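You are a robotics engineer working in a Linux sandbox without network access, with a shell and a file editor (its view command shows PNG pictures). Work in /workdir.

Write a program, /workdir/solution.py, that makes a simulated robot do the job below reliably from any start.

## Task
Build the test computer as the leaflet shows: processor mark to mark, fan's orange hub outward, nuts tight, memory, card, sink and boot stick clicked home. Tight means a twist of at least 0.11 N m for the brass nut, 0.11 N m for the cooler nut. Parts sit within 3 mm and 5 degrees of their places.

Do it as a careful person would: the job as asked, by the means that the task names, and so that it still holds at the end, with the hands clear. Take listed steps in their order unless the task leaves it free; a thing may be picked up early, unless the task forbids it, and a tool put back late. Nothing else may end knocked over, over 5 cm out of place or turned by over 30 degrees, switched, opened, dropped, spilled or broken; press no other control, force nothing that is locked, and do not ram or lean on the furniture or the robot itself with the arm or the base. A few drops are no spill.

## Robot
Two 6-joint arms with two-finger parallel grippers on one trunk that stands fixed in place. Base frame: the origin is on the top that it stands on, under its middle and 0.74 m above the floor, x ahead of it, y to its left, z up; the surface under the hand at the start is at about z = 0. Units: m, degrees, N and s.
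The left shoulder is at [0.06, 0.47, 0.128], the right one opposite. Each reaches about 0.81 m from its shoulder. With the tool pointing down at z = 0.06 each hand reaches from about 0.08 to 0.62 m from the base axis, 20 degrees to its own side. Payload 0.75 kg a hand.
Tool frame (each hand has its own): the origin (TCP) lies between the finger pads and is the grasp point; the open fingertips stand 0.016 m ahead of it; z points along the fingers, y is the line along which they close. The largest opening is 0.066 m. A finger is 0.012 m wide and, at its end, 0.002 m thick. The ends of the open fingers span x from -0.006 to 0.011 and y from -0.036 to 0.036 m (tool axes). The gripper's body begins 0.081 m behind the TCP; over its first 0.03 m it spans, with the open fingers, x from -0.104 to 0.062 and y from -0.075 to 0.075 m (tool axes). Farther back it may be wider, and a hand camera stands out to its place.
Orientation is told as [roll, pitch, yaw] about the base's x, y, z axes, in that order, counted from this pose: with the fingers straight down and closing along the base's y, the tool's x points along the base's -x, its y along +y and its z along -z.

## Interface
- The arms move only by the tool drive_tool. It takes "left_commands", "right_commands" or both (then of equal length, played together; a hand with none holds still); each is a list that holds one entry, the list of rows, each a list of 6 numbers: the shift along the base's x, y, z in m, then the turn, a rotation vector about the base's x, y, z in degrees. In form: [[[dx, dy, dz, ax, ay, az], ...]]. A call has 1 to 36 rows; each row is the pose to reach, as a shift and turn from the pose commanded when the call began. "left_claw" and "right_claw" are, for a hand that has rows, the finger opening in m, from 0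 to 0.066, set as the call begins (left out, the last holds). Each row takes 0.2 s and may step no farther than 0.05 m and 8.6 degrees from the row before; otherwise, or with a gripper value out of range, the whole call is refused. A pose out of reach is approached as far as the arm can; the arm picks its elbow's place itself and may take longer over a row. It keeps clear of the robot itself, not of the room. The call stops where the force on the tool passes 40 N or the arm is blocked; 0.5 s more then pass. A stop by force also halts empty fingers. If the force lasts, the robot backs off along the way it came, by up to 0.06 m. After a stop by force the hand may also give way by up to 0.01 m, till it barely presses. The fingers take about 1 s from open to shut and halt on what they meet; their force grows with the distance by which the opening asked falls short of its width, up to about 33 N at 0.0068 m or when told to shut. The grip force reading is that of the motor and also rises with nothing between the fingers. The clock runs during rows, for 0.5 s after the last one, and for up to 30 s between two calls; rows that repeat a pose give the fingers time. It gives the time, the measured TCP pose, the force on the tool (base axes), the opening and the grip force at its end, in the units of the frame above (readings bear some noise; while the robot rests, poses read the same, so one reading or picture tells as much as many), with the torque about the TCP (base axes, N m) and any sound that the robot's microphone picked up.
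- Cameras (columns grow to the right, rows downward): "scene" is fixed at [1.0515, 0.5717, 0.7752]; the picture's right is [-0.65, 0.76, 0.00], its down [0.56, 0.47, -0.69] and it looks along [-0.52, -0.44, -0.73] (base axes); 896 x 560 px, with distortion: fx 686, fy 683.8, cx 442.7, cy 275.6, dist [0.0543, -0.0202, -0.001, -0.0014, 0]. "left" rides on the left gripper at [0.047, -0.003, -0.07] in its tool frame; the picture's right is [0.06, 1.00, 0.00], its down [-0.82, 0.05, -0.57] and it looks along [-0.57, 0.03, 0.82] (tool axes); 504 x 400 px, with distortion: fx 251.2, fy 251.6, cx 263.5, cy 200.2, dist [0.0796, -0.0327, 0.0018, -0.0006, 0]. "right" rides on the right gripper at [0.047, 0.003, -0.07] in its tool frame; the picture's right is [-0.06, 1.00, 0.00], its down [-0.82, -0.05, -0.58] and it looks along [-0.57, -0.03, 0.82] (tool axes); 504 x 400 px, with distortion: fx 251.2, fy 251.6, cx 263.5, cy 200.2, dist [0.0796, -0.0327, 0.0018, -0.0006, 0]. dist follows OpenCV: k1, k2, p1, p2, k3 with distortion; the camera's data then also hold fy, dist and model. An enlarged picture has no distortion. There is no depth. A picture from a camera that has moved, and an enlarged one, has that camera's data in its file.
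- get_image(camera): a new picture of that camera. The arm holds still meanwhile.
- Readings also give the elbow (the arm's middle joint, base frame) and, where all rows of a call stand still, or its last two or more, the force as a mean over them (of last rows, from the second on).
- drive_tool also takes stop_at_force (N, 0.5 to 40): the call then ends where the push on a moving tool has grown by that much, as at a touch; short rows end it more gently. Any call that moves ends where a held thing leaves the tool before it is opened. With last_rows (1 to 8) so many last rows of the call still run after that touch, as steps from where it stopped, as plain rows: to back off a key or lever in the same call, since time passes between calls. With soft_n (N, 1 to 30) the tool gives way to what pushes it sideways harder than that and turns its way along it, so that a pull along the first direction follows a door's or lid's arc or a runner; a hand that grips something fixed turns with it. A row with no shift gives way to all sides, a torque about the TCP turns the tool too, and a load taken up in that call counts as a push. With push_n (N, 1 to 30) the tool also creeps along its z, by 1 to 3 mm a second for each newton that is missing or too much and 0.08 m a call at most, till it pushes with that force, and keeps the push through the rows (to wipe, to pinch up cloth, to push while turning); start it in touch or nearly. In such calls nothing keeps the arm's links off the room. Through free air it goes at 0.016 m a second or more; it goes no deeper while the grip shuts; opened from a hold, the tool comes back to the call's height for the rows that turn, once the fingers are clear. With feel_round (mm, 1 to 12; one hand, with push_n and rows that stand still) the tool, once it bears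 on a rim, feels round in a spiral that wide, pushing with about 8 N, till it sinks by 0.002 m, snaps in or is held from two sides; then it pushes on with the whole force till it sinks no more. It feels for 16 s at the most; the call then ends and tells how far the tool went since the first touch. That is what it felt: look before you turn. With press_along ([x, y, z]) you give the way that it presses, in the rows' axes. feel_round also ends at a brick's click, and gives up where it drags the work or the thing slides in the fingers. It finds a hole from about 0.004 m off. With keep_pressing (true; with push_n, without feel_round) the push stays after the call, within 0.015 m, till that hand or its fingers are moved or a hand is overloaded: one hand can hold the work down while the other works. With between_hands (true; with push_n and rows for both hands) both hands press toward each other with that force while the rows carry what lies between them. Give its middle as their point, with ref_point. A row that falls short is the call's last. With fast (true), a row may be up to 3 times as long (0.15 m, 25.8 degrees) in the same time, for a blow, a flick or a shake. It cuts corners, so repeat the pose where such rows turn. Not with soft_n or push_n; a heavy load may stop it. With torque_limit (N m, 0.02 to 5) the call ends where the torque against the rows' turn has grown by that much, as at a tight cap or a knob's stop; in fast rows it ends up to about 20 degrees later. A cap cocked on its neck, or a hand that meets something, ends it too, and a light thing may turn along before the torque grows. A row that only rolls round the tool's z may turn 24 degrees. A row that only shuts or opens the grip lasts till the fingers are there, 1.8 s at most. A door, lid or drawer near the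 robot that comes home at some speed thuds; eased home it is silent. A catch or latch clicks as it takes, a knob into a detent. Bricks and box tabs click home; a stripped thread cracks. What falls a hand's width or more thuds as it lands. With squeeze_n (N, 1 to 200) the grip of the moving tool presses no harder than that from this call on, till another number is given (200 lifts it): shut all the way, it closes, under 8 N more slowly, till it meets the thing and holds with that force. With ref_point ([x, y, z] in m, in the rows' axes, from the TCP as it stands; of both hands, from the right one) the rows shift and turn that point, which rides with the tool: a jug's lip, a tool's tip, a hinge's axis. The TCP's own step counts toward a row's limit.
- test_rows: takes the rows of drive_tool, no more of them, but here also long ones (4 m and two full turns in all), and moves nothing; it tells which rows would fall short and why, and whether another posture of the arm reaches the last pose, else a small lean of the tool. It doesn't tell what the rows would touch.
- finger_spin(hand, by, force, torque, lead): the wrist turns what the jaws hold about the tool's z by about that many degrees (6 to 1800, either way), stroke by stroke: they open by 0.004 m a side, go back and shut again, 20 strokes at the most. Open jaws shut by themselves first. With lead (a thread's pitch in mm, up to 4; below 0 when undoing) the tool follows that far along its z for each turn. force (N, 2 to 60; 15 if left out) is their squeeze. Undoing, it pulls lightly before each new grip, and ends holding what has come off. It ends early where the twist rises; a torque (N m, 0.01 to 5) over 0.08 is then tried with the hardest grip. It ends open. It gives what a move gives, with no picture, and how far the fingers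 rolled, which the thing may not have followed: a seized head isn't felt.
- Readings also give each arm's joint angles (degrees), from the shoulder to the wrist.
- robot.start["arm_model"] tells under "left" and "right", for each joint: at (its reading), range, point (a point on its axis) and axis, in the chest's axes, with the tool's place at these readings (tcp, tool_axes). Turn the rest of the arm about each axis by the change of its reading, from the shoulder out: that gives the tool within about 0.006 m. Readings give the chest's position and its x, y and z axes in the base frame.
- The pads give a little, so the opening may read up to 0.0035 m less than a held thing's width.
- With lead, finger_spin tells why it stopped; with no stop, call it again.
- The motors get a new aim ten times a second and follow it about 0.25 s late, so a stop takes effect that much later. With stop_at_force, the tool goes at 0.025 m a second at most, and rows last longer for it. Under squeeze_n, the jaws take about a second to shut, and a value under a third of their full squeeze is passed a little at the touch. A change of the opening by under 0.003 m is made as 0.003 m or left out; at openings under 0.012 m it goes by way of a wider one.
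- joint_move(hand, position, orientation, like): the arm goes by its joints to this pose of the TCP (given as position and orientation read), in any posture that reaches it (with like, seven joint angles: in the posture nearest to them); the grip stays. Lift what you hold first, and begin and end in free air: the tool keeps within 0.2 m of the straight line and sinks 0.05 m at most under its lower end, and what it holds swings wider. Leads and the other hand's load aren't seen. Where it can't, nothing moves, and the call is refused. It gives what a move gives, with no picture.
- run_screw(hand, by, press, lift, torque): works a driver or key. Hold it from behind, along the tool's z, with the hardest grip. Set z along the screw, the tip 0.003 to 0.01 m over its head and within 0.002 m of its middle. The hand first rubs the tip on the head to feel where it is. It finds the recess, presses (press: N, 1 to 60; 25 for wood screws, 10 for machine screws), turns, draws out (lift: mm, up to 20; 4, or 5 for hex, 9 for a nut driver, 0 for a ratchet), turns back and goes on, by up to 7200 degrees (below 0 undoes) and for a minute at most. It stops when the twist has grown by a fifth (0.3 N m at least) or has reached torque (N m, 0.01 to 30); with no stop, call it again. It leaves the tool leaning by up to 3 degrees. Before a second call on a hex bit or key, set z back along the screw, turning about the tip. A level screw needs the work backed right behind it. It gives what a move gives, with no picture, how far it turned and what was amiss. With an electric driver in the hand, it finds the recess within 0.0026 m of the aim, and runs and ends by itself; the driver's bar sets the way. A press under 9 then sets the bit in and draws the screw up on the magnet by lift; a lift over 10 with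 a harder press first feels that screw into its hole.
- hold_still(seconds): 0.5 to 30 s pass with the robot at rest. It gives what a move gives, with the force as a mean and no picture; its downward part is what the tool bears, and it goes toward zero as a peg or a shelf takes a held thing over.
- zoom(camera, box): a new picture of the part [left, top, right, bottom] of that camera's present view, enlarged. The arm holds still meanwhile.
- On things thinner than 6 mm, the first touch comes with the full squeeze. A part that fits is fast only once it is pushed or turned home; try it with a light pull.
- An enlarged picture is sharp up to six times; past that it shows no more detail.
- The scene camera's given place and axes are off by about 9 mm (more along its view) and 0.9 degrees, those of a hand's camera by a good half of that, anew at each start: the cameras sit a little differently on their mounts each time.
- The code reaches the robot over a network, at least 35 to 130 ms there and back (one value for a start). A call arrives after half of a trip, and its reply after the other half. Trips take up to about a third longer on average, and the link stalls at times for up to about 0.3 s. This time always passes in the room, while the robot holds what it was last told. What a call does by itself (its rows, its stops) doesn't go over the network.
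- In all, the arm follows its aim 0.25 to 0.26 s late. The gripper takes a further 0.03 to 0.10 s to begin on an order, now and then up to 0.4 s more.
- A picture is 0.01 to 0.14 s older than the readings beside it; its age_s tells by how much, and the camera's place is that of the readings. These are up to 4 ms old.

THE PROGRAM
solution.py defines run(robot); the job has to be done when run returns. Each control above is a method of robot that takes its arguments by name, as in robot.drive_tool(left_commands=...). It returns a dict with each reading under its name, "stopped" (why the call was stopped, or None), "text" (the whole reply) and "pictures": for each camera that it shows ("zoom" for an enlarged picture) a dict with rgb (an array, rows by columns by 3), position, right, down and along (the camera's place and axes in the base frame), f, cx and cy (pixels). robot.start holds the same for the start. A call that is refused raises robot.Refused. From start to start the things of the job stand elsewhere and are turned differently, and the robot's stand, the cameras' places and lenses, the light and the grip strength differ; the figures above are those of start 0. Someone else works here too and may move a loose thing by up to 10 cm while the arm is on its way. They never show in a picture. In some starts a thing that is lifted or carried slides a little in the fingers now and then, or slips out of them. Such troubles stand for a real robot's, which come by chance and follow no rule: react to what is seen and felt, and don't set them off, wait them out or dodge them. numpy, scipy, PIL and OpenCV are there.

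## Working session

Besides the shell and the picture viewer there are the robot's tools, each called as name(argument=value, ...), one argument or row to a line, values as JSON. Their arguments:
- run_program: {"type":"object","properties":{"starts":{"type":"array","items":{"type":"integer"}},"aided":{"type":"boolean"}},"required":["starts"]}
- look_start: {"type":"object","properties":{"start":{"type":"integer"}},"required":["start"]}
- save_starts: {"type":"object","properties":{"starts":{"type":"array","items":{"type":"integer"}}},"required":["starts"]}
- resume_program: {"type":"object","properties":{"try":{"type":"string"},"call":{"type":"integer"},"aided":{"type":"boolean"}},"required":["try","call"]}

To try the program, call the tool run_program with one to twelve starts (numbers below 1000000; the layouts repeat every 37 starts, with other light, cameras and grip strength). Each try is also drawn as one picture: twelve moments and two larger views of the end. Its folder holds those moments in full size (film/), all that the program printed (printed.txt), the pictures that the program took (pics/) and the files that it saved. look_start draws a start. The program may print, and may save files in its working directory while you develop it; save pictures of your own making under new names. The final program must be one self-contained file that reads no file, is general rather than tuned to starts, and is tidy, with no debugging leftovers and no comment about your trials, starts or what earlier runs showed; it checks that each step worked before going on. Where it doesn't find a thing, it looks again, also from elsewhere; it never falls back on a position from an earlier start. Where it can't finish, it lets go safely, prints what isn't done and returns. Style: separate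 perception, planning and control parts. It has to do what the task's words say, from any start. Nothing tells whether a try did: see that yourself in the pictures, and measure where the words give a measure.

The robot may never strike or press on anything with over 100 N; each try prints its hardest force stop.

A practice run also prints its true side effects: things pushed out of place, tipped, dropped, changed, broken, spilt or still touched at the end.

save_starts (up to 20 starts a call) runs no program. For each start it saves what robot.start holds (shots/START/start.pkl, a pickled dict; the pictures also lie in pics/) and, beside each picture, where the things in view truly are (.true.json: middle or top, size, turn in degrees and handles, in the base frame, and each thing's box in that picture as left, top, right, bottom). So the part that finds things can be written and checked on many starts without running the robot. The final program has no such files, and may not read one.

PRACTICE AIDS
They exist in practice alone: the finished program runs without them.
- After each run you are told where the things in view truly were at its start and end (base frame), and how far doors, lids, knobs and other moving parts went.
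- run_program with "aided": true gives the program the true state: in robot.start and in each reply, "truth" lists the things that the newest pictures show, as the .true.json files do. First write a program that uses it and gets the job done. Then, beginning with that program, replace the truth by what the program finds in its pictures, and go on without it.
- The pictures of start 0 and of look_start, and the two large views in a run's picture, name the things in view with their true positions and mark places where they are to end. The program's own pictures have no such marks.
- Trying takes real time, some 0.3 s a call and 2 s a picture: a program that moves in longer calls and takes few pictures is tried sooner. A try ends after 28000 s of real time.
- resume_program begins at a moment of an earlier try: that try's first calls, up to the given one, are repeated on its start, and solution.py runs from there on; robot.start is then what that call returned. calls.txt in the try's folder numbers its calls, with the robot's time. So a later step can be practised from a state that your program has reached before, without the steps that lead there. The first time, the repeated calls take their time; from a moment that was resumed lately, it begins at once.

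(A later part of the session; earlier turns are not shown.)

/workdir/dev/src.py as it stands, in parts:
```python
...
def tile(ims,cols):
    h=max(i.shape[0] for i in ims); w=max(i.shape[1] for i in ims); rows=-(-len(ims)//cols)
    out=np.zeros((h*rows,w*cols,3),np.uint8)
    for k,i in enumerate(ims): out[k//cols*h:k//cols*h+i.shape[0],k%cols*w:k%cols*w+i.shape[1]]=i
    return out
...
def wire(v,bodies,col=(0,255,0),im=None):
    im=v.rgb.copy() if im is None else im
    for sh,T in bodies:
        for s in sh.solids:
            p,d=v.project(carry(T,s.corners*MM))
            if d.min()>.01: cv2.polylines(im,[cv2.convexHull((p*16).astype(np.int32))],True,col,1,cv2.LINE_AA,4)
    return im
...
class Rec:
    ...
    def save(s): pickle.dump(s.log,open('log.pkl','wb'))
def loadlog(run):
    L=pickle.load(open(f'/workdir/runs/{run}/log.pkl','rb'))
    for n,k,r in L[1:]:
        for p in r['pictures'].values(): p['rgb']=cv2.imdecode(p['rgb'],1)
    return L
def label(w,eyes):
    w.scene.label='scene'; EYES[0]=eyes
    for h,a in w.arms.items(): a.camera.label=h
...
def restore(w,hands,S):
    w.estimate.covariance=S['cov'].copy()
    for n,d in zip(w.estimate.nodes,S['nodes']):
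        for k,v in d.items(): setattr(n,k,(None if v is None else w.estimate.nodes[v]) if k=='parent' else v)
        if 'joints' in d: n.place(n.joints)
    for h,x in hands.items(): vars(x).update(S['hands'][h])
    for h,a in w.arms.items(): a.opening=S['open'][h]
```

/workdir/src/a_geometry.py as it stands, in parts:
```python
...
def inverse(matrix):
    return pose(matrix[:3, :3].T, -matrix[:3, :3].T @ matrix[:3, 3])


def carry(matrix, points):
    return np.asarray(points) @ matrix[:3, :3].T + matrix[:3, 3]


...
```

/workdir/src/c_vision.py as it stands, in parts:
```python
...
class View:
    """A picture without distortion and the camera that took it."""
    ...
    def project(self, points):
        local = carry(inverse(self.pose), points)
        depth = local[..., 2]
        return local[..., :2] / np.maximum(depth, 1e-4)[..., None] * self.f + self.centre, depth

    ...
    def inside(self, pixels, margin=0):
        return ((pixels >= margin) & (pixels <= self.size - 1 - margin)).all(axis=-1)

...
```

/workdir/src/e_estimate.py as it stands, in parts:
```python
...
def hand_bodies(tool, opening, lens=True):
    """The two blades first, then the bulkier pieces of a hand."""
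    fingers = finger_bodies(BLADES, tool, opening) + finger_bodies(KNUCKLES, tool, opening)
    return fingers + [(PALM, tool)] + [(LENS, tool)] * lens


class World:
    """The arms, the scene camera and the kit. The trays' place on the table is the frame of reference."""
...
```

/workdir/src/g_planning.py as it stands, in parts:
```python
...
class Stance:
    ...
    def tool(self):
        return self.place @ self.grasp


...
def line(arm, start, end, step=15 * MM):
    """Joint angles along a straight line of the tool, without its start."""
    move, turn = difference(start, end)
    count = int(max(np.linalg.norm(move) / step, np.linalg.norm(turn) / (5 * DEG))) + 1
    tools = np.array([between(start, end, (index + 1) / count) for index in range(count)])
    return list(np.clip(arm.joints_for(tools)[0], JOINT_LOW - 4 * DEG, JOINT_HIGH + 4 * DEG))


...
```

run_program(
  starts=[0,1,3,5,9,12],
)

```text
start 0: the program ran to its end; ended at 108 s after 69 calls; force stops 0; side effects: none; picture: runs/010_start0/film.png
truly, at the start (base frame, m): test frame middle [0.5, 0.04, 0.074], turned 90.0 degrees; main board middle [0.567, -0.28, 0.035], turned 90.0 degrees; coin cell middle [0.647, 0.452, 0.014], turned 90.0 degrees; test processor middle [0.583, 0.275, 0.014], turned 90.0 degrees; contact frame middle [0.507, 0.28, 0.015], turned 90.0 degrees; tower cooler middle [0.41, 0.415, 0.058], turned 90.0 degrees; cooler fan middle [0.282, 0.313, 0.04], turned -158.0 degrees; slim drive middle [0.51, 0.34, 0.054], turned 90.0 degrees; slim drive middle [0.51, 0.38, 0.054], turned 90.0 degrees; brass nut middle [0.645, 0.262, 0.011], turned 90.0 degrees; brass nut middle [0.645, 0.299, 0.011], turned 90.0 degrees; chipset sink middle [0.59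, 0.34, 0.013], turned 90.0 degrees; cooler nut middle [0.645, 0.373, 0.011], turned 90.0 degrees; cooler nut middle [0.645, 0.41, 0.011], turned 90.0 degrees; memory stick middle [0.545, 0.421, 0.024], turned 90.0 degrees; memory stick middle [0.545, 0.459, 0.024], turned 90.0 degrees
truly, at the end (base frame, m): test frame middle [0.5, 0.04, 0.074], turned 90.0 degrees; main board middle [0.567, -0.28, 0.035], turned 90.0 degrees; coin cell middle [0.647, 0.452, 0.014], turned 90.0 degrees; test processor middle [0.583, 0.275, 0.014], turned 90.0 degrees; contact frame middle [0.507, 0.28, 0.015], turned 90.0 degrees; tower cooler middle [0.41, 0.415, 0.058], turned 90.0 degrees; cooler fan middle [0.282, 0.313, 0.04], turned -158.0 degrees; slim drive middle [0.51, 0.34, 0.054], turned 90.0 degrees; slim drive middle [0.51, 0.38, 0.054], turned 90.0 degrees; brass nut middle [0.645, 0.262, 0.011], turned 90.0 degrees; brass nut middle [0.645, 0.299, 0.011], turned 90.0 degrees; chipset sink middle [0.59, 0.34, 0.013], turned 90.0 degrees; cooler nut middle [0.645, 0.373, 0.011], turned 90.0 degrees; cooler nut middle [0.645, 0.41, 0.011], turned 90.0 degrees; memory stick middle [0.545, 0.421, 0.024], turned 90.0 degrees; memory stick middle [0.545, 0.459, 0.024], turned 90.0 degrees
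   #0 scene trays: ok s=0.64 n=448 z=1.3 [35.6 20.  12.1] [-0.5  0.4  1. ]
   #1 left fingers: ok s=0.85 n=119 z=1.9 [-3.   3.9  7.3] [-0.4  0.1 -0. ]
   #2 right fingers: ok s=0.93 n=129 z=1.3 [-0.6 -4.   0.9] [ 0.3  0.1 -0.1]
t 9.9
   #3 scene trays: ok s=0.52 n=520 z=0.9 [ 0.1 -0.1  0.2] [-0.  0. -0.]
   #4 scene trays: ok s=0.61 n=458 z=1.6 [-0.1 -0.3 -0.1] [ 0. -0. -0.]
   #5 scene trays: ok s=0.60 n=508 z=0.8 [ 0.  -0.1  0. ] [-0.  0. -0.]
left miss [-0.6  -0.94 -2.03]
   #6 left fingers: ok s=0.93 n=120 z=1.1 [0.  0.  0.2] [-0.1  0.  -0.1]
   #7 left trays: ok s=0.60 n=406 z=1.3 [ 4.5 28.5 -1.2] [ 3.4 -0.5 -0.3]
left miss [ 0.84 -0.37 -1.24]
   #8 left fingers: ok s=0.92 n=119 z=0.3 [-0.  0.  0.] [0. 0. 0.]
   #9 left trays: ok s=0.62 n=316 z=2.1 [-3.5 -3.  -0.5] [-0.2  0.1 -0. ]
left miss [-0.52 -0.14 -0.31]
   #10 left fingers: ok s=0.95 n=119 z=0.6 [-0.  0. -0.] [-0. -0. -0.]
   #11 left trays: ok s=0.60 n=257 z=1.4 [ 0.8  0.7 -0.9] [ 0.2  0.  -0.1]
left offsets [ 1.01  0.01  0.26 -3.48 -0.4   1.3 ] t 19.6
right miss [ 0.12 -0.41 -0.7 ]
   #12 right fingers: ok s=0.91 n=129 z=0.7 [ 0.1 -0.   0.1] [0. 0. 0.]
   #13 right trays: ok s=0.70 n=428 z=1.4 [ 2.  -0.9 -0.5] [-2.  -0.8  0.9]
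right miss [-0.68  1.09 -0.83]
   #14 right fingers: ok s=0.94 n=129 z=0.7 [-0.  -0.   0.1] [0.  0.  0.1]
   #15 right trays: ok s=0.67 n=409 z=1.9 [ 1.7 -1.4  1.1] [-0.2 -0.3 -0.1]
right miss [-0.2  -1.51 -1.38]
   #16 right fingers: ok s=0.91 n=129 z=0.4 [0. 0. 0.] [ 0.  0. -0.]
   #17 right trays: ok s=0.66 n=358 z=1.3 [0.1 1.5 0.4] [ 0.2  0.  -0.1]
right offsets [-0.52 -0.09 -0.08  2.04  0.12  0.51] t 31.4
settle 0.22 1
settle 0.57 4
settle 0.45 5
settle 0.32 3
settle 0.42 1
settle 0.54 4
[[ 0.04 -0.03  0.01  0.12  0.26 -0.01]
 [ 0.04  0.15 -0.1   0.07 -0.04 -0.06]]

start 1: the program ran to its end; ended at 36 s after 21 calls; force stops 0; side effects: none; picture: runs/010_start1/film.png
truly, at the start (base frame, m): test frame middle [0.45, -0.06, 0.074], turned 90.0 degrees; main board middle [0.517, -0.38, 0.035], turned 90.0 degrees; coin cell middle [0.597, 0.352, 0.014], turned 90.0 degrees; test processor middle [0.533, 0.175, 0.014], turned 90.0 degrees; contact frame middle [0.457, 0.18, 0.015], turned 90.0 degrees; tower cooler middle [0.36, 0.315, 0.058], turned 90.0 degrees; cooler fan middle [0.192, 0.219, 0.04], turned -104.0 degrees; slim drive middle [0.46, 0.24, 0.054], turned 90.0 degrees; slim drive middle [0.46, 0.28, 0.054], turned 90.0 degrees; brass nut middle [0.598, 0.232, 0.011], turned -9.0 degrees; brass nut middle [0.595, 0.199, 0.011], turned 90.0 degrees; chipset sink middle [0.593, 0.311, 0.013], turned -4.0 degrees; cooler nut middle [0.595, 0.273, 0.011], turned 90.0 degrees; cooler nut middle [0.493, 0.394, 0.007], turned -4.0 degrees; memory stick middle [0.495, 0.321, 0.024], turned 90.0 degrees; memory stick middle [0.495, 0.359, 0.024], turned 90.0 degrees
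truly, at the end (base frame, m): test frame middle [0.45, -0.06, 0.074], turned 90.0 degrees; main board middle [0.517, -0.38, 0.035], turned 90.0 degrees; coin cell middle [0.597, 0.352, 0.014], turned 90.0 degrees; test processor middle [0.533, 0.175, 0.014], turned 90.0 degrees; contact frame middle [0.457, 0.18, 0.015], turned 90.0 degrees; tower cooler middle [0.36, 0.315, 0.058], turned 90.0 degrees; cooler fan middle [0.192, 0.219, 0.04], turned -104.0 degrees; slim drive middle [0.46, 0.24, 0.054], turned 90.0 degrees; slim drive middle [0.46, 0.28, 0.054], turned 90.0 degrees; brass nut middle [0.598, 0.232, 0.011], turned -9.0 degrees; brass nut middle [0.595, 0.199, 0.011], turned 90.0 degrees; chipset sink middle [0.593, 0.311, 0.013], turned -4.0 degrees; cooler nut middle [0.595, 0.273, 0.011], turned 90.0 degrees; cooler nut middle [0.493, 0.394, 0.007], turned -4.0 degrees; memory stick middle [0.495, 0.321, 0.024], turned 90.0 degrees; memory stick middle [0.495, 0.359, 0.024], turned 90.0 degrees
   #0 scene trays: ok s=0.65 n=411 z=1.5 [-22.2 -64.9   8.4] [-0.8 -0.4  0.1]
   #1 left fingers: ok s=0.97 n=119 z=2.3 [-7.4  1.2  7.8] [-0.4  0.1 -0.3]
   #2 right fingers: ok s=0.95 n=121 z=2.1 [-4.5 -3.   6.2] [0.1 0.5 0.3]
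t 9.8
   #3 scene trays: ok s=0.57 n=551 z=1.3 [-0.3  0.1 -0.6] [ 0.1 -0.1 -0. ]
   #4 scene trays: ok s=0.66 n=441 z=1.4 [-0.1  0.1 -0.2] [-0. -0.  0.]
   #5 scene trays: ok s=0.62 n=516 z=1.4 [-0.1  0.  -0.1] [-0. -0.  0.]
left miss [-0.56 -1.26  0.36]
   #6 left fingers: ok s=0.97 n=119 z=1.0 [-0.  -0.1 -0.1] [-0.  0. -0.]
   #7 left trays: ok s=0.66 n=315 z=1.7 [  8.8 -15.4  -1.3] [-0.7  0.8  1.6]
left miss [-0.53 -0.49 -2.64]
   #8 left fingers: ok s=0.97 n=119 z=0.3 [ 0. -0.  0.] [-0.  0. -0.]
   #9 left trays: ok s=0.67 n=460 z=1.2 [1.2 0.6 1.2] [-0.2  0.1  0. ]
left miss [-1.52  1.42  0.24]
   #10 left fingers: ok s=0.88 n=119 z=0.3 [-0.  0. -0.] [ 0.  0. -0.]
   #11 left trays: ok s=0.69 n=300 z=1.3 [ 0.2 -1.2  0.8] [-0.1  0.  -0.1]
left offsets [-0.18 -0.15 -0.01  0.9  -0.25  0.93] t 19.8
right miss [-1.12  0.28 -0.53]
   #12 right fingers: ok s=0.94 n=122 z=0.5 [ 0.  0. -0.] [0.  0.1 0. ]
   #13 right trays: ok s=0.61 n=463 z=1.1 [-5.7 -6.3 -5.3] [-1.5  0.8  2. ]
right miss [ 0.04  0.52 -2.24]
   #14 right fingers: ok s=0.85 n=122 z=0.5 [-0.  0.  0.] [0. 0. 0.]
   #15 right trays: ok s=0.70 n=348 z=0.8 [-0.1 -0.7 -0.1] [ 0.1 -0.1  0. ]
right miss [ 0.48 -0.88  0.11]
   #16 right fingers: ok s=0.82 n=122 z=0.5 [ 0. -0. -0.] [ 0. -0.  0.]
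   #17 right trays: ok s=0.46 n=363 z=0.9 [0.5 0.9 0.2] [ 0.1 -0.1  0.1]
right offsets [-0.09 -0.18 -0.35  1.15 -0.51  1.88] t 32.6

start 3: the program ran to its end; ended at 36 s after 21 calls; force stops 0; side effects: none; picture: runs/010_start3/film.png
truly, at the start (base frame, m): test frame middle [0.45, -0.06, 0.074], turned 90.0 degrees; main board middle [0.517, -0.38, 0.035], turned 90.0 degrees; coin cell middle [0.597, 0.352, 0.014], turned 90.0 degrees; test processor middle [0.533, 0.175, 0.014], turned 90.0 degrees; contact frame middle [0.457, 0.18, 0.015], turned 90.0 degrees; tower cooler middle [0.35, 0.273, 0.058], turned -106.0 degrees; cooler fan middle [0.36, 0.175, 0.044], turned 90.0 degrees; slim drive middle [0.46, 0.24, 0.054], turned 90.0 degrees; slim drive middle [0.46, 0.28, 0.054], turned 90.0 degrees; brass nut middle [0.595, 0.162, 0.011], turned 90.0 degrees; brass nut middle [0.604, 0.394, 0.007], turned 137.0 degrees; chipset sink middle [0.54, 0.24, 0.013], turned 90.0 degrees; cooler nut middle [0.595, 0.273, 0.011], turned 90.0 degrees; cooler nut middle [0.341, 0.373, 0.011], turned -49.0 degrees; memory stick middle [0.495, 0.321, 0.024], turned 90.0 degrees; memory stick middle [0.495, 0.359, 0.024], turned 90.0 degrees
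truly, at the end (base frame, m): test frame middle [0.45, -0.06, 0.074], turned 90.0 degrees; main board middle [0.517, -0.38, 0.035], turned 90.0 degrees; coin cell middle [0.597, 0.352, 0.014], turned 90.0 degrees; test processor middle [0.533, 0.175, 0.014], turned 90.0 degrees; contact frame middle [0.457, 0.18, 0.015], turned 90.0 degrees; tower cooler middle [0.35, 0.273, 0.058], turned -106.0 degrees; cooler fan middle [0.36, 0.175, 0.044], turned 90.0 degrees; slim drive middle [0.46, 0.24, 0.054], turned 90.0 degrees; slim drive middle [0.46, 0.28, 0.054], turned 90.0 degrees; brass nut middle [0.595, 0.162, 0.011], turned 90.0 degrees; brass nut middle [0.604, 0.394, 0.007], turned 137.0 degrees; chipset sink middle [0.54, 0.24, 0.013], turned 90.0 degrees; cooler nut middle [0.595, 0.273, 0.011], turned 90.0 degrees; cooler nut middle [0.341, 0.373, 0.011], turned -49.0 degrees; memory stick middle [0.495, 0.321, 0.024], turned 90.0 degrees; memory stick middle [0.495, 0.359, 0.024], turned 90.0 degrees
   #0 scene trays: ok s=0.66 n=417 z=1.3 [ -3.2 -85.3   2.5] [-0.4  0.1  0.6]
   #1 left fingers: ok s=0.81 n=137 z=1.6 [ 4.6 -3.2 -5.1] [ 0.2  0.1 -0.3]
   #2 right fingers: ok s=0.96 n=135 z=1.6 [ 4.9 -3.3 -4.2] [ 0.3 -0.  -0.2]
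t 9.1
   #3 scene trays: ok s=0.60 n=532 z=1.5 [-0.9 -0.2 -0.3] [-0.1 -0.1 -0.1]
   #4 scene trays: ok s=0.60 n=491 z=0.8 [-0.2  0.  -0.2] [-0.  0.  0.]
   #5 scene trays: ok s=0.58 n=498 z=0.8 [-0.2 -0.1 -0.2] [-0. -0.  0.]
left miss [ 0.64 -3.49 -0.63]
   #6 left fingers: ok s=0.94 n=137 z=0.8 [ 0.1 -0.1 -0.1] [-0. -0. -0.]
   #7 left trays: ok s=0.60 n=343 z=1.9 [-9.7 17.8 -1.1] [0.2 0.5 1.8]
left miss [-0.07  1.19 -0.84]
   #8 left fingers: ok s=0.99 n=137 z=0.2 [ 0.  0. -0.] [ 0. -0.  0.]
   #9 left trays: ok s=0.66 n=508 z=1.3 [-1.8  0.3  0.3] [-0.2  0.   0. ]
left miss [-0.66 -2.33 -1.83]
   #10 left fingers: ok s=0.98 n=137 z=0.6 [-0. -0. -0.] [0. 0. 0.]
   #11 left trays: ok s=0.52 n=258 z=0.9 [0.  0.6 0.5] [ 0.  -0.  -0.1]
left offsets [ 0.03  0.15 -0.22  0.04 -0.48  2.41] t 19.2
right miss [ 1.2  -0.    0.21]
   #12 right fingers: ok s=0.90 n=136 z=1.5 [0.1 0.  0.2] [-0.   0.1  0.1]
   #13 right trays: ok s=0.60 n=346 z=2.3 [ -2.9 -16.4  -1.2] [-4.4  0.  -0.3]
right miss [-2.08  2.97 -2.47]
   #14 right fingers: ok s=0.97 n=136 z=0.7 [-0.   0.   0.1] [ 0.1  0.  -0. ]
   #15 right trays: ok s=0.66 n=358 z=1.9 [ 0.8  1.3 -0.5] [-0.2 -0.2 -0.1]
right miss [ 0.46 -0.01 -0.14]
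   #16 right fingers: ok s=0.82 n=136 z=0.4 [-0.  -0.  -0.1] [ 0. -0. -0.]
   #17 right trays: ok s=0.62 n=399 z=0.5 [ 0.  -0.3  0.2] [-0.   0.  -0.1]
right offsets [-1.46 -0.13  0.1   4.69 -1.03 -1.98] t 32.5

start 5: the program ran to its end; ended at 35 s after 21 calls; force stops 0; side effects: none; picture: runs/010_start5/film.png
truly, at the start (base frame, m): test frame middle [0.45, -0.06, 0.074], turned 90.0 degrees; main board middle [0.517, -0.38, 0.035], turned 90.0 degrees; coin cell middle [0.597, 0.352, 0.014], turned 90.0 degrees; test processor middle [0.533, 0.175, 0.014], turned 90.0 degrees; contact frame middle [0.457, 0.18, 0.015], turned 90.0 degrees; tower cooler middle [0.36, 0.315, 0.058], turned 90.0 degrees; cooler fan middle [0.207, 0.217, 0.04], turned -56.0 degrees; slim drive middle [0.46, 0.24, 0.054], turned 90.0 degrees; slim drive middle [0.46, 0.28, 0.054], turned 90.0 degrees; brass nut middle [0.595, 0.162, 0.011], turned 90.0 degrees; brass nut middle [0.595, 0.199, 0.011], turned 90.0 degrees; chipset sink middle [0.54, 0.24, 0.013], turned 90.0 degrees; cooler nut middle [0.595, 0.273, 0.011], turned 90.0 degrees; cooler nut middle [0.595, 0.31, 0.011], turned 90.0 degrees; memory stick middle [0.495, 0.321, 0.024], turned 90.0 degrees; memory stick middle [0.495, 0.359, 0.024], turned 90.0 degrees
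truly, at the end (base frame, m): test frame middle [0.45, -0.06, 0.074], turned 90.0 degrees; main board middle [0.517, -0.38, 0.035], turned 90.0 degrees; coin cell middle [0.597, 0.352, 0.014], turned 90.0 degrees; test processor middle [0.533, 0.175, 0.014], turned 90.0 degrees; contact frame middle [0.457, 0.18, 0.015], turned 90.0 degrees; tower cooler middle [0.36, 0.315, 0.058], turned 90.0 degrees; cooler fan middle [0.207, 0.217, 0.04], turned -56.0 degrees; slim drive middle [0.46, 0.24, 0.054], turned 90.0 degrees; slim drive middle [0.46, 0.28, 0.054], turned 90.0 degrees; brass nut middle [0.595, 0.162, 0.011], turned 90.0 degrees; brass nut middle [0.595, 0.199, 0.011], turned 90.0 degrees; chipset sink middle [0.54, 0.24, 0.013], turned 90.0 degrees; cooler nut middle [0.595, 0.273, 0.011], turned 90.0 degrees; cooler nut middle [0.595, 0.31, 0.011], turned 90.0 degrees; memory stick middle [0.495, 0.321, 0.024], turned 90.0 degrees; memory stick middle [0.495, 0.359, 0.024], turned 90.0 degrees
   #0 scene trays: ok s=0.66 n=397 z=1.3 [-39.8 -51.7  -1.7] [0.1 0.5 0.5]
   #1 left fingers: ok s=0.96 n=128 z=2.5 [-2.   4.7  0.8] [ 0.7  0.3 -0.5]
   #2 right fingers: ok s=0.90 n=126 z=1.2 [-4.7  1.   2.7] [-0.2 -0.   0.2]
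t 9.2
   #3 scene trays: ok s=0.66 n=532 z=1.6 [-0.4  0.2 -0.3] [ 0.   0.2 -0. ]
   #4 scene trays: ok s=0.64 n=447 z=0.3 [-0.  -0.  -0.2] [-0.  0.  0.]
   #5 scene trays: ok s=0.68 n=508 z=0.6 [-0.1  0.  -0.1] [ 0.  0. -0.]
left miss [ 0.71  2.56 -0.58]
   #6 left fingers: ok s=0.96 n=129 z=0.3 [ 0.  0. -0.] [-0.  0. -0.]
   #7 left trays: ok s=0.65 n=342 z=1.3 [ 8.   2.2 -0.6] [ 1.9 -0.4 -0.3]
left miss [-0.64 -0.83 -0.02]
   #8 left fingers: ok s=0.78 n=129 z=0.6 [0. 0. 0.] [0.1 0.  0. ]
   #9 left trays: ok s=0.62 n=407 z=1.4 [-1.3 -0.8  0.6] [0.1 0.3 0. ]
left miss [-1.31  1.5   1.07]
   #10 left fingers: ok s=0.96 n=129 z=0.4 [-0.  0.  0.] [-0.  0.  0.]
   #11 left trays: ok s=0.65 n=262 z=1.3 [ 0.6  1.  -0.3] [ 0.2  0.1 -0. ]
left offsets [ 0.95  0.09 -0.12 -1.81 -0.74  0.86] t 18.9
right miss [-0.79  0.52  1.09]
   #12 right fingers: ok s=0.91 n=126 z=0.9 [0.1 0.1 0.1] [0.  0.  0.1]
   #13 right trays: ok s=0.62 n=388 z=1.6 [ -7.7 -11.   -1.2] [-0.7  0.6 -3.1]
right miss [-0.67 -0.08 -1.83]
   #14 right fingers: ok s=0.98 n=126 z=0.5 [-0.   0.   0.1] [ 0. -0. -0.]
   #15 right trays: ok s=0.65 n=357 z=1.5 [ 0.1  0.3 -0.8] [-0.2 -0.2 -0. ]
right miss [ 0.22 -0.15 -0.62]
   #16 right fingers: ok s=0.82 n=126 z=0.6 [ 0.  0. -0.] [ 0.  -0.1  0. ]
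   #17 right trays: ok s=0.64 n=373 z=1.4 [ 0.9 -1.4  0.8] [-0.2 -0.   0.1]
right offsets [-0.22 -0.08 -0.06  1.05 -0.93 -3.02] t 31.6

start 9: the program ran to its end; ended at 35 s after 21 calls; force stops 0; side effects: none; picture: runs/010_start9/film.png
truly, at the start (base frame, m): test frame middle [0.451, -0.051, 0.074], turned 89.0 degrees; main board middle [0.514, -0.372, 0.035], turned 89.0 degrees; coin cell middle [0.603, 0.359, 0.014], turned 89.0 degrees; test processor middle [0.536, 0.183, 0.014], turned 89.0 degrees; contact frame middle [0.46, 0.188, 0.015], turned 89.0 degrees; tower cooler middle [0.365, 0.324, 0.058], turned 89.0 degrees; cooler fan middle [0.363, 0.185, 0.044], turned 89.0 degrees; slim drive middle [0.464, 0.248, 0.054], turned 89.0 degrees; slim drive middle [0.465, 0.288, 0.054], turned 89.0 degrees; brass nut middle [0.633, 0.132, 0.007], turned -7.0 degrees; brass nut middle [0.599, 0.206, 0.011], turned 89.0 degrees; chipset sink middle [0.544, 0.248, 0.013], turned 89.0 degrees; cooler nut middle [0.6, 0.28, 0.011], turned 89.0 degrees; cooler nut middle [0.6, 0.317, 0.011], turned 89.0 degrees; memory stick middle [0.5, 0.329, 0.024], turned 89.0 degrees; memory stick middle [0.5, 0.367, 0.024], turned 89.0 degrees
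truly, at the end (base frame, m): test frame middle [0.451, -0.051, 0.074], turned 89.0 degrees; main board middle [0.514, -0.372, 0.035], turned 89.0 degrees; coin cell middle [0.603, 0.359, 0.014], turned 89.0 degrees; test processor middle [0.536, 0.183, 0.014], turned 89.0 degrees; contact frame middle [0.46, 0.188, 0.015], turned 89.0 degrees; tower cooler middle [0.365, 0.324, 0.058], turned 89.0 degrees; cooler fan middle [0.363, 0.185, 0.044], turned 89.0 degrees; slim drive middle [0.464, 0.248, 0.054], turned 89.0 degrees; slim drive middle [0.465, 0.288, 0.054], turned 89.0 degrees; brass nut middle [0.633, 0.132, 0.007], turned -7.0 degrees; brass nut middle [0.599, 0.206, 0.011], turned 89.0 degrees; chipset sink middle [0.544, 0.248, 0.013], turned 89.0 degrees; cooler nut middle [0.6, 0.28, 0.011], turned 89.0 degrees; cooler nut middle [0.6, 0.317, 0.011], turned 89.0 degrees; memory stick middle [0.5, 0.329, 0.024], turned 89.0 degrees; memory stick middle [0.5, 0.367, 0.024], turned 89.0 degrees
   #0 scene trays: ok s=0.71 n=366 z=1.4 [-28.  -62.5   9.5] [ 0.1  0.6 -0.3]
   #1 left fingers: ok s=0.86 n=143 z=3.1 [  3.6  -4.  -14.4] [-0.2  0.5 -0.4]
   #2 right fingers: ok s=0.93 n=141 z=2.7 [ -2.   -3.4 -11.6] [0.3 0.3 0. ]
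t 9.0
   #3 scene trays: ok s=0.71 n=438 z=1.3 [0.3 0.2 0.5] [-0.1 -0.1  0.1]
   #4 scene trays: ok s=0.71 n=467 z=0.9 [-0.1  0.1 -0.2] [-0.  -0.1  0. ]
   #5 scene trays: ok s=0.73 n=447 z=0.6 [ 0.  0. -0.] [-0. -0.  0.]
left miss [-0.6  -0.18 -0.15]
   #6 left fingers: ok s=0.91 n=143 z=1.6 [ 0.2 -0.  -0.1] [-0.  0. -0.]
   #7 left trays: ok s=0.71 n=337 z=2.8 [-5.2 11.6 -2.7] [-1.3  3.3  5.8]
left miss [ 0.1  -0.09 -0.54]
   #8 left fingers: ok s=0.99 n=143 z=0.8 [ 0.  -0.  -0.1] [ 0.  0. -0.]
   #9 left trays: ok s=0.73 n=466 z=1.2 [ 0.4 -0.7  1.5] [-0. -0. -0.]
left miss [-0.06  0.18 -1.41]
   #10 left fingers: ok s=0.97 n=143 z=0.2 [-0. -0. -0.] [ 0.  0. -0.]
   #11 left trays: ok s=0.74 n=275 z=2.6 [2.  3.7 0.7] [ 0.4 -0.2 -0.2]
left offsets [-0.9   0.23 -0.59  2.14 -2.14  5.16] t 19.0
right miss [-0.84  1.04 -0.75]
   #12 right fingers: ok s=0.96 n=142 z=1.2 [0.1 0.  0.1] [-0.   0.   0.1]
   #13 right trays: ok s=0.67 n=398 z=1.9 [-5.   7.6  1. ] [ 3.2 -0.1 -3.5]
right miss [ 0.34 -0.24 -0.22]
   #14 right fingers: ok s=0.92 n=142 z=0.5 [0. 0. 0.] [-0.  0. -0.]
   #15 right trays: ok s=0.70 n=357 z=1.9 [-0.8  1.  -0.3] [ 0.1 -0.4  0. ]
right miss [-0.47 -0.59 -1.47]
   #16 right fingers: ok s=0.94 n=142 z=0.4 [ 0. -0. -0.] [-0. -0.  0.]
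   #17 right trays: ok s=0.64 n=377 z=0.9 [-0.1  1.2 -0.1] [ 0.1 -0.1 -0. ]
right offsets [ 0.47  0.01  0.02 -2.67  1.08 -2.37] t 31.7

start 12: the program ran to its end; ended at 34 s after 21 calls; force stops 0; side effects: none; picture: runs/010_start12/film.png
truly, at the start (base frame, m): test frame middle [0.5, 0.04, 0.074], turned 90.0 degrees; main board middle [0.567, -0.28, 0.035], turned 90.0 degrees; coin cell middle [0.647, 0.452, 0.014], turned 90.0 degrees; test processor middle [0.583, 0.275, 0.014], turned 90.0 degrees; contact frame middle [0.507, 0.28, 0.015], turned 90.0 degrees; tower cooler middle [0.41, 0.415, 0.058], turned 90.0 degrees; cooler fan middle [0.41, 0.275, 0.044], turned 90.0 degrees; slim drive middle [0.51, 0.34, 0.054], turned 90.0 degrees; slim drive middle [0.51, 0.38, 0.054], turned 90.0 degrees; brass nut middle [0.645, 0.262, 0.011], turned 90.0 degrees; brass nut middle [0.645, 0.299, 0.011], turned 90.0 degrees; chipset sink middle [0.59, 0.34, 0.013], turned 90.0 degrees; cooler nut middle [0.632, 0.51, 0.007], turned -66.0 degrees; cooler nut middle [0.645, 0.41, 0.011], turned 90.0 degrees; memory stick middle [0.545, 0.421, 0.024], turned 90.0 degrees; memory stick middle [0.545, 0.459, 0.024], turned 90.0 degrees
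truly, at the end (base frame, m): test frame middle [0.5, 0.04, 0.074], turned 90.0 degrees; main board middle [0.567, -0.28, 0.035], turned 90.0 degrees; coin cell middle [0.647, 0.452, 0.014], turned 90.0 degrees; test processor middle [0.583, 0.275, 0.014], turned 90.0 degrees; contact frame middle [0.507, 0.28, 0.015], turned 90.0 degrees; tower cooler middle [0.41, 0.415, 0.058], turned 90.0 degrees; cooler fan middle [0.41, 0.275, 0.044], turned 90.0 degrees; slim drive middle [0.51, 0.34, 0.054], turned 90.0 degrees; slim drive middle [0.51, 0.38, 0.054], turned 90.0 degrees; brass nut middle [0.645, 0.262, 0.011], turned 90.0 degrees; brass nut middle [0.645, 0.299, 0.011], turned 90.0 degrees; chipset sink middle [0.59, 0.34, 0.013], turned 90.0 degrees; cooler nut middle [0.632, 0.51, 0.007], turned -66.0 degrees; cooler nut middle [0.645, 0.41, 0.011], turned 90.0 degrees; memory stick middle [0.545, 0.421, 0.024], turned 90.0 degrees; memory stick middle [0.545, 0.459, 0.024], turned 90.0 degrees
   #0 scene trays: ok s=0.67 n=391 z=1.3 [ 40.   50.3 -11. ] [ 0.3 -0.2  0. ]
   #1 left fingers: ok s=0.97 n=141 z=2.3 [ 4.   2.2 -9.7] [-0.4  0.  -0.3]
   #2 right fingers: ok s=0.91 n=126 z=1.9 [ 0.  -5.9  2.7] [-0.3 -0.2  0.3]
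t 9.8
   #3 scene trays: ok s=0.71 n=569 z=0.8 [ 0.1 -0.1 -0.1] [ 0.1  0.  -0. ]
   #4 scene trays: ok s=0.63 n=419 z=1.3 [0.3 0.1 1. ] [ 0.1 -0.  -0. ]
   #5 scene trays: ok s=0.68 n=502 z=0.6 [0.  0.  0.1] [ 0.  0. -0.]
left miss [-1.78 -2.1  -1.5 ]
   #6 left fingers: ok s=0.94 n=142 z=1.5 [ 0.2  0.  -0.1] [ 0.   0.  -0.1]
   #7 left trays: ok s=0.73 n=300 z=0.8 [-1.3  1.2  2.1] [ 0.4 -0.4  1.3]
left miss [-1.69 -1.87 -0.92]
   #8 left fingers: ok s=0.73 n=142 z=0.5 [ 0.  0. -0.] [-0.  0. -0.]
   #9 left trays: ok s=0.72 n=428 z=1.0 [-1.5  0.3 -0.3] [ 0.1  0.  -0. ]
left miss [1.55 0.29 0.83]
   #10 left fingers: ok s=0.87 n=142 z=0.3 [ 0. -0.  0.] [-0.  0. -0.]
   #11 left trays: ok s=0.71 n=259 z=1.1 [ 0.3 -1.4  0.5] [-0.1  0.  -0.1]
left offsets [ 0.26 -0.06  0.26 -0.62 -0.02  1.51] t 19.4
right miss [-0.77  1.15  1.57]
   #12 right fingers: ok s=0.94 n=127 z=0.6 [ 0.1 -0.  -0.1] [ 0.  -0.1  0.1]
   #13 right trays: ok s=0.71 n=433 z=2.0 [6.4 6.2 5.3] [ 1.2 -2.  -2.2]
right miss [-1.19  0.65 -2.61]
   #14 right fingers: ok s=0.91 n=127 z=0.5 [-0. -0. -0.] [0.  0.1 0. ]
   #15 right trays: ok s=0.79 n=368 z=1.0 [ 0.2 -1.  -0. ] [ 0.1 -0.1 -0.2]
right miss [ 1.4  -1.94  0.96]
   #16 right fingers: ok s=0.95 n=127 z=0.2 [-0.  0. -0.] [-0.  0. -0.]
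   #17 right trays: ok s=0.70 n=384 z=1.0 [0.6 0.7 0.6] [ 0.1 -0.  -0. ]
right offsets [-0.07  0.02  0.3  -0.39  2.05 -1.98] t 31.3
```

```bash
cd /workdir; cat > /tmp/grip.py <<'E'
from src import *
L=loadlog('010_start0'); S=pickle.load(open('runs/010_start0/snaps.pkl','rb'))
w=World(L[0][2]); ims=[]
class D: pass
H={h:D() for h in w.arms}
for n,(tag,s) in S.items():
    if tag!='grip': continue
    restore(w,H,s); v=View(L[n][2]['pictures']['zoom'],w.scene); a=w.arms['left']
    im=wire(v,hand_bodies(a.tool.pose,a.opening)); print(n,im.shape,a.opening,(inverse(a.tool.pose)@v.pose)[:3,3]/MM)
    c=v.project(carry(a.tool.pose,[0,0,-.055]))[0].astype(int)
    ims.append(im[:, max(c[0]-240,0):c[0]+240])
save('grip',tile(ims[:6],3)); save('grip2',tile(ims[6:],3))
E
./py /tmp/grip.py
```

```text
23 (563, 896, 3) 0.0299 [ 199.44 -614.59 -529.74]
26 (563, 896, 3) 0.0299 [ 600.54 -236.59 -527.29]
28 (563, 896, 3) 0.0299 [ 567.38  305.74 -529.06]
30 (563, 896, 3) 0.0299 [ 128.25  630.69 -530.16]
32 (563, 896, 3) 0.0299 [-398.68  504.78 -531.92]
34 (563, 896, 3) 0.0299 [-642.22   18.33 -533.46]
36 (563, 896, 3) 0.0299 [-426.23 -482.2  -530.34]
38 (563, 896, 3) 0.0299 [ 527.41 -491.15 -538.96]
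41 (563, 896, 3) 0.0299 [ 715.96   88.02 -538.19]
43 (563, 896, 3) 0.0299 [ 388.2   608.15 -542.37]
45 (563, 896, 3) 0.0299 [-212.37  691.26 -532.89]
47 (563, 896, 3) 0.0299 [-662.66  285.51 -537.9 ]
49 (563, 896, 3) 0.0299 [-643.9  -330.18 -533.59]
51 (563, 896, 3) 0.0299 [-160.98 -705.06 -534.77]Traceback (most recent call last):
  File "/tmp/grip.py", line 12, in <module>
    save('grip',tile(ims[:6],3)); save('grip2',tile(ims[6:],3))
    ~~~~^^^^^^^^^^^^^^^^^^^^^^^^
  File "/workdir/dev/lib.py", line 35, in save
    def save(im,name): Image.fromarray(im).save(f'/workdir/pics/{name}.png')
                       ~~~~~~~~~~~~~~~^^^^
    arr = obj.__array_interface__
          ^^^^^^^^^^^^^^^^^^^^^^^
AttributeError: 'str' object has no attribute '__array_interface__'
```

```bash
cd /workdir; sed -i "s/^save('grip'.*/save(tile(ims[:7],4),'grip'); save(tile(ims[7:],4),'grip2')/; s/; print(n,im.*//" /tmp/grip.py; ./py /tmp/grip.py
```

```text
(no output)
```

View /workdir/pics/grip.png

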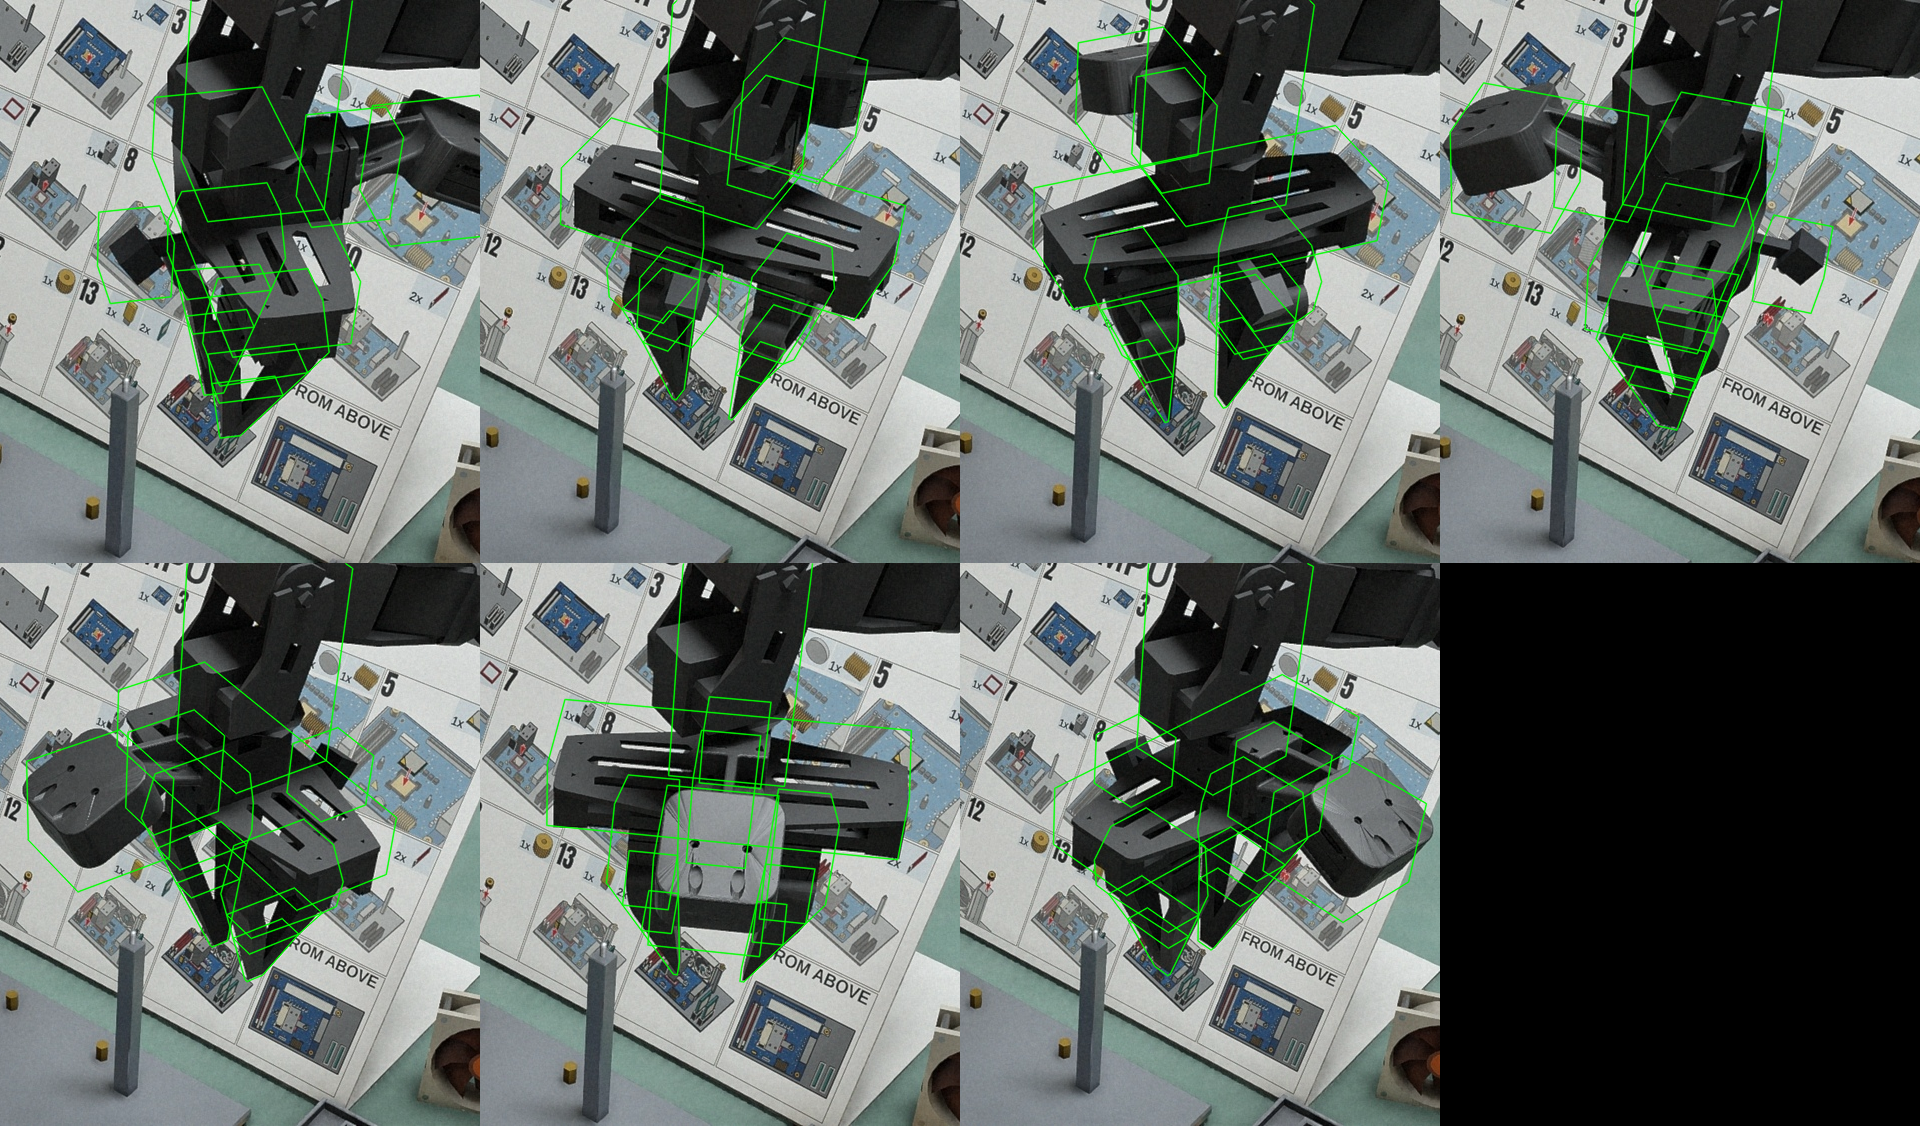

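```bash
cd /workdir; cat > /tmp/hull.py <<'E'
from src import *
L=loadlog('010_start0'); S=pickle.load(open('runs/010_start0/snaps.pkl','rb'))
w=World(L[0][2]); ims=[]
class D: pass
H={h:D() for h in w.arms}
xs=np.arange(-110,70,1.);ys=np.arange(0,82,1.);zs=np.array([12,5,-5,-15,-22,-30,-38,-45,-52,-60,-70,-78,-85,-95,-105,-115,-130,-150.])
G=np.stack(np.meshgrid(zs,ys,xs,indexing='ij'),-1)[...,::-1]; out=np.zeros(G.shape[:3])
from scipy import ndimage as N
for n,(tag,s) in S.items():
    if tag!='grip': continue
    restore(w,H,s); v=View(L[n][2]['pictures']['zoom'],w.scene); a=w.arms['left']
    g=cv2.GaussianBlur(v.rgb,(0,0),.8).astype(int); m=(g.max(2)<85)|((g.max(2)<150)&(np.ptp(g,axis=2)<10)&False)
    m=N.binary_fill_holes(m) if 0 else m
    lab,k=N.label(~m); sz=N.sum(~m,lab,range(k+1)); m=m|(sz[lab]<6000)
    for sg in (1,-1):
        p=v.project(carry(a.tool.pose,G*[1,sg,1]*MM))[0]; ins=v.inside(p); p=np.clip(np.round(p).astype(int),0,v.size-1)
        out+=ins&~m[p[...,1],p[...,0]]
for i,z in enumerate(zs):
    im=np.clip(255-out[i]*60,0,255).astype(np.uint8); im=cv2.resize(np.dstack([im]*3),None,fx=3,fy=3,interpolation=0)
    for sh,T in hand_bodies(at(),.0299):
        pts=G[i].reshape(-1,3)*MM; loc=carry(inverse(T),pts)
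        ins=(np.maximum.reduceat(sh.planes[:,:3]@loc.T+sh.planes[:,3:],sh.first_plane).min(0)<0).reshape(G.shape[1:3])
        c,_=cv2.findContours(cv2.resize(ins.astype(np.uint8),None,fx=3,fy=3,interpolation=0),cv2.RETR_LIST,1); cv2.drawContours(im,c,-1,(255,0,0),1)
    for x in range(-100,70,10): cv2.line(im,((x+110)*3,0),((x+110)*3,12 if x%50 else 30),(0,255,0))
    for y in range(5,82,10): cv2.line(im,(0,y*3),(20,y*3),(0,255,0))
    cv2.putText(im,str(z),(30,230),0,.7,(255,255,0),2); ims.append(im)
save(tile(ims,3),'hull')
E
./py /tmp/hull.py
```

```text
(no output)
```

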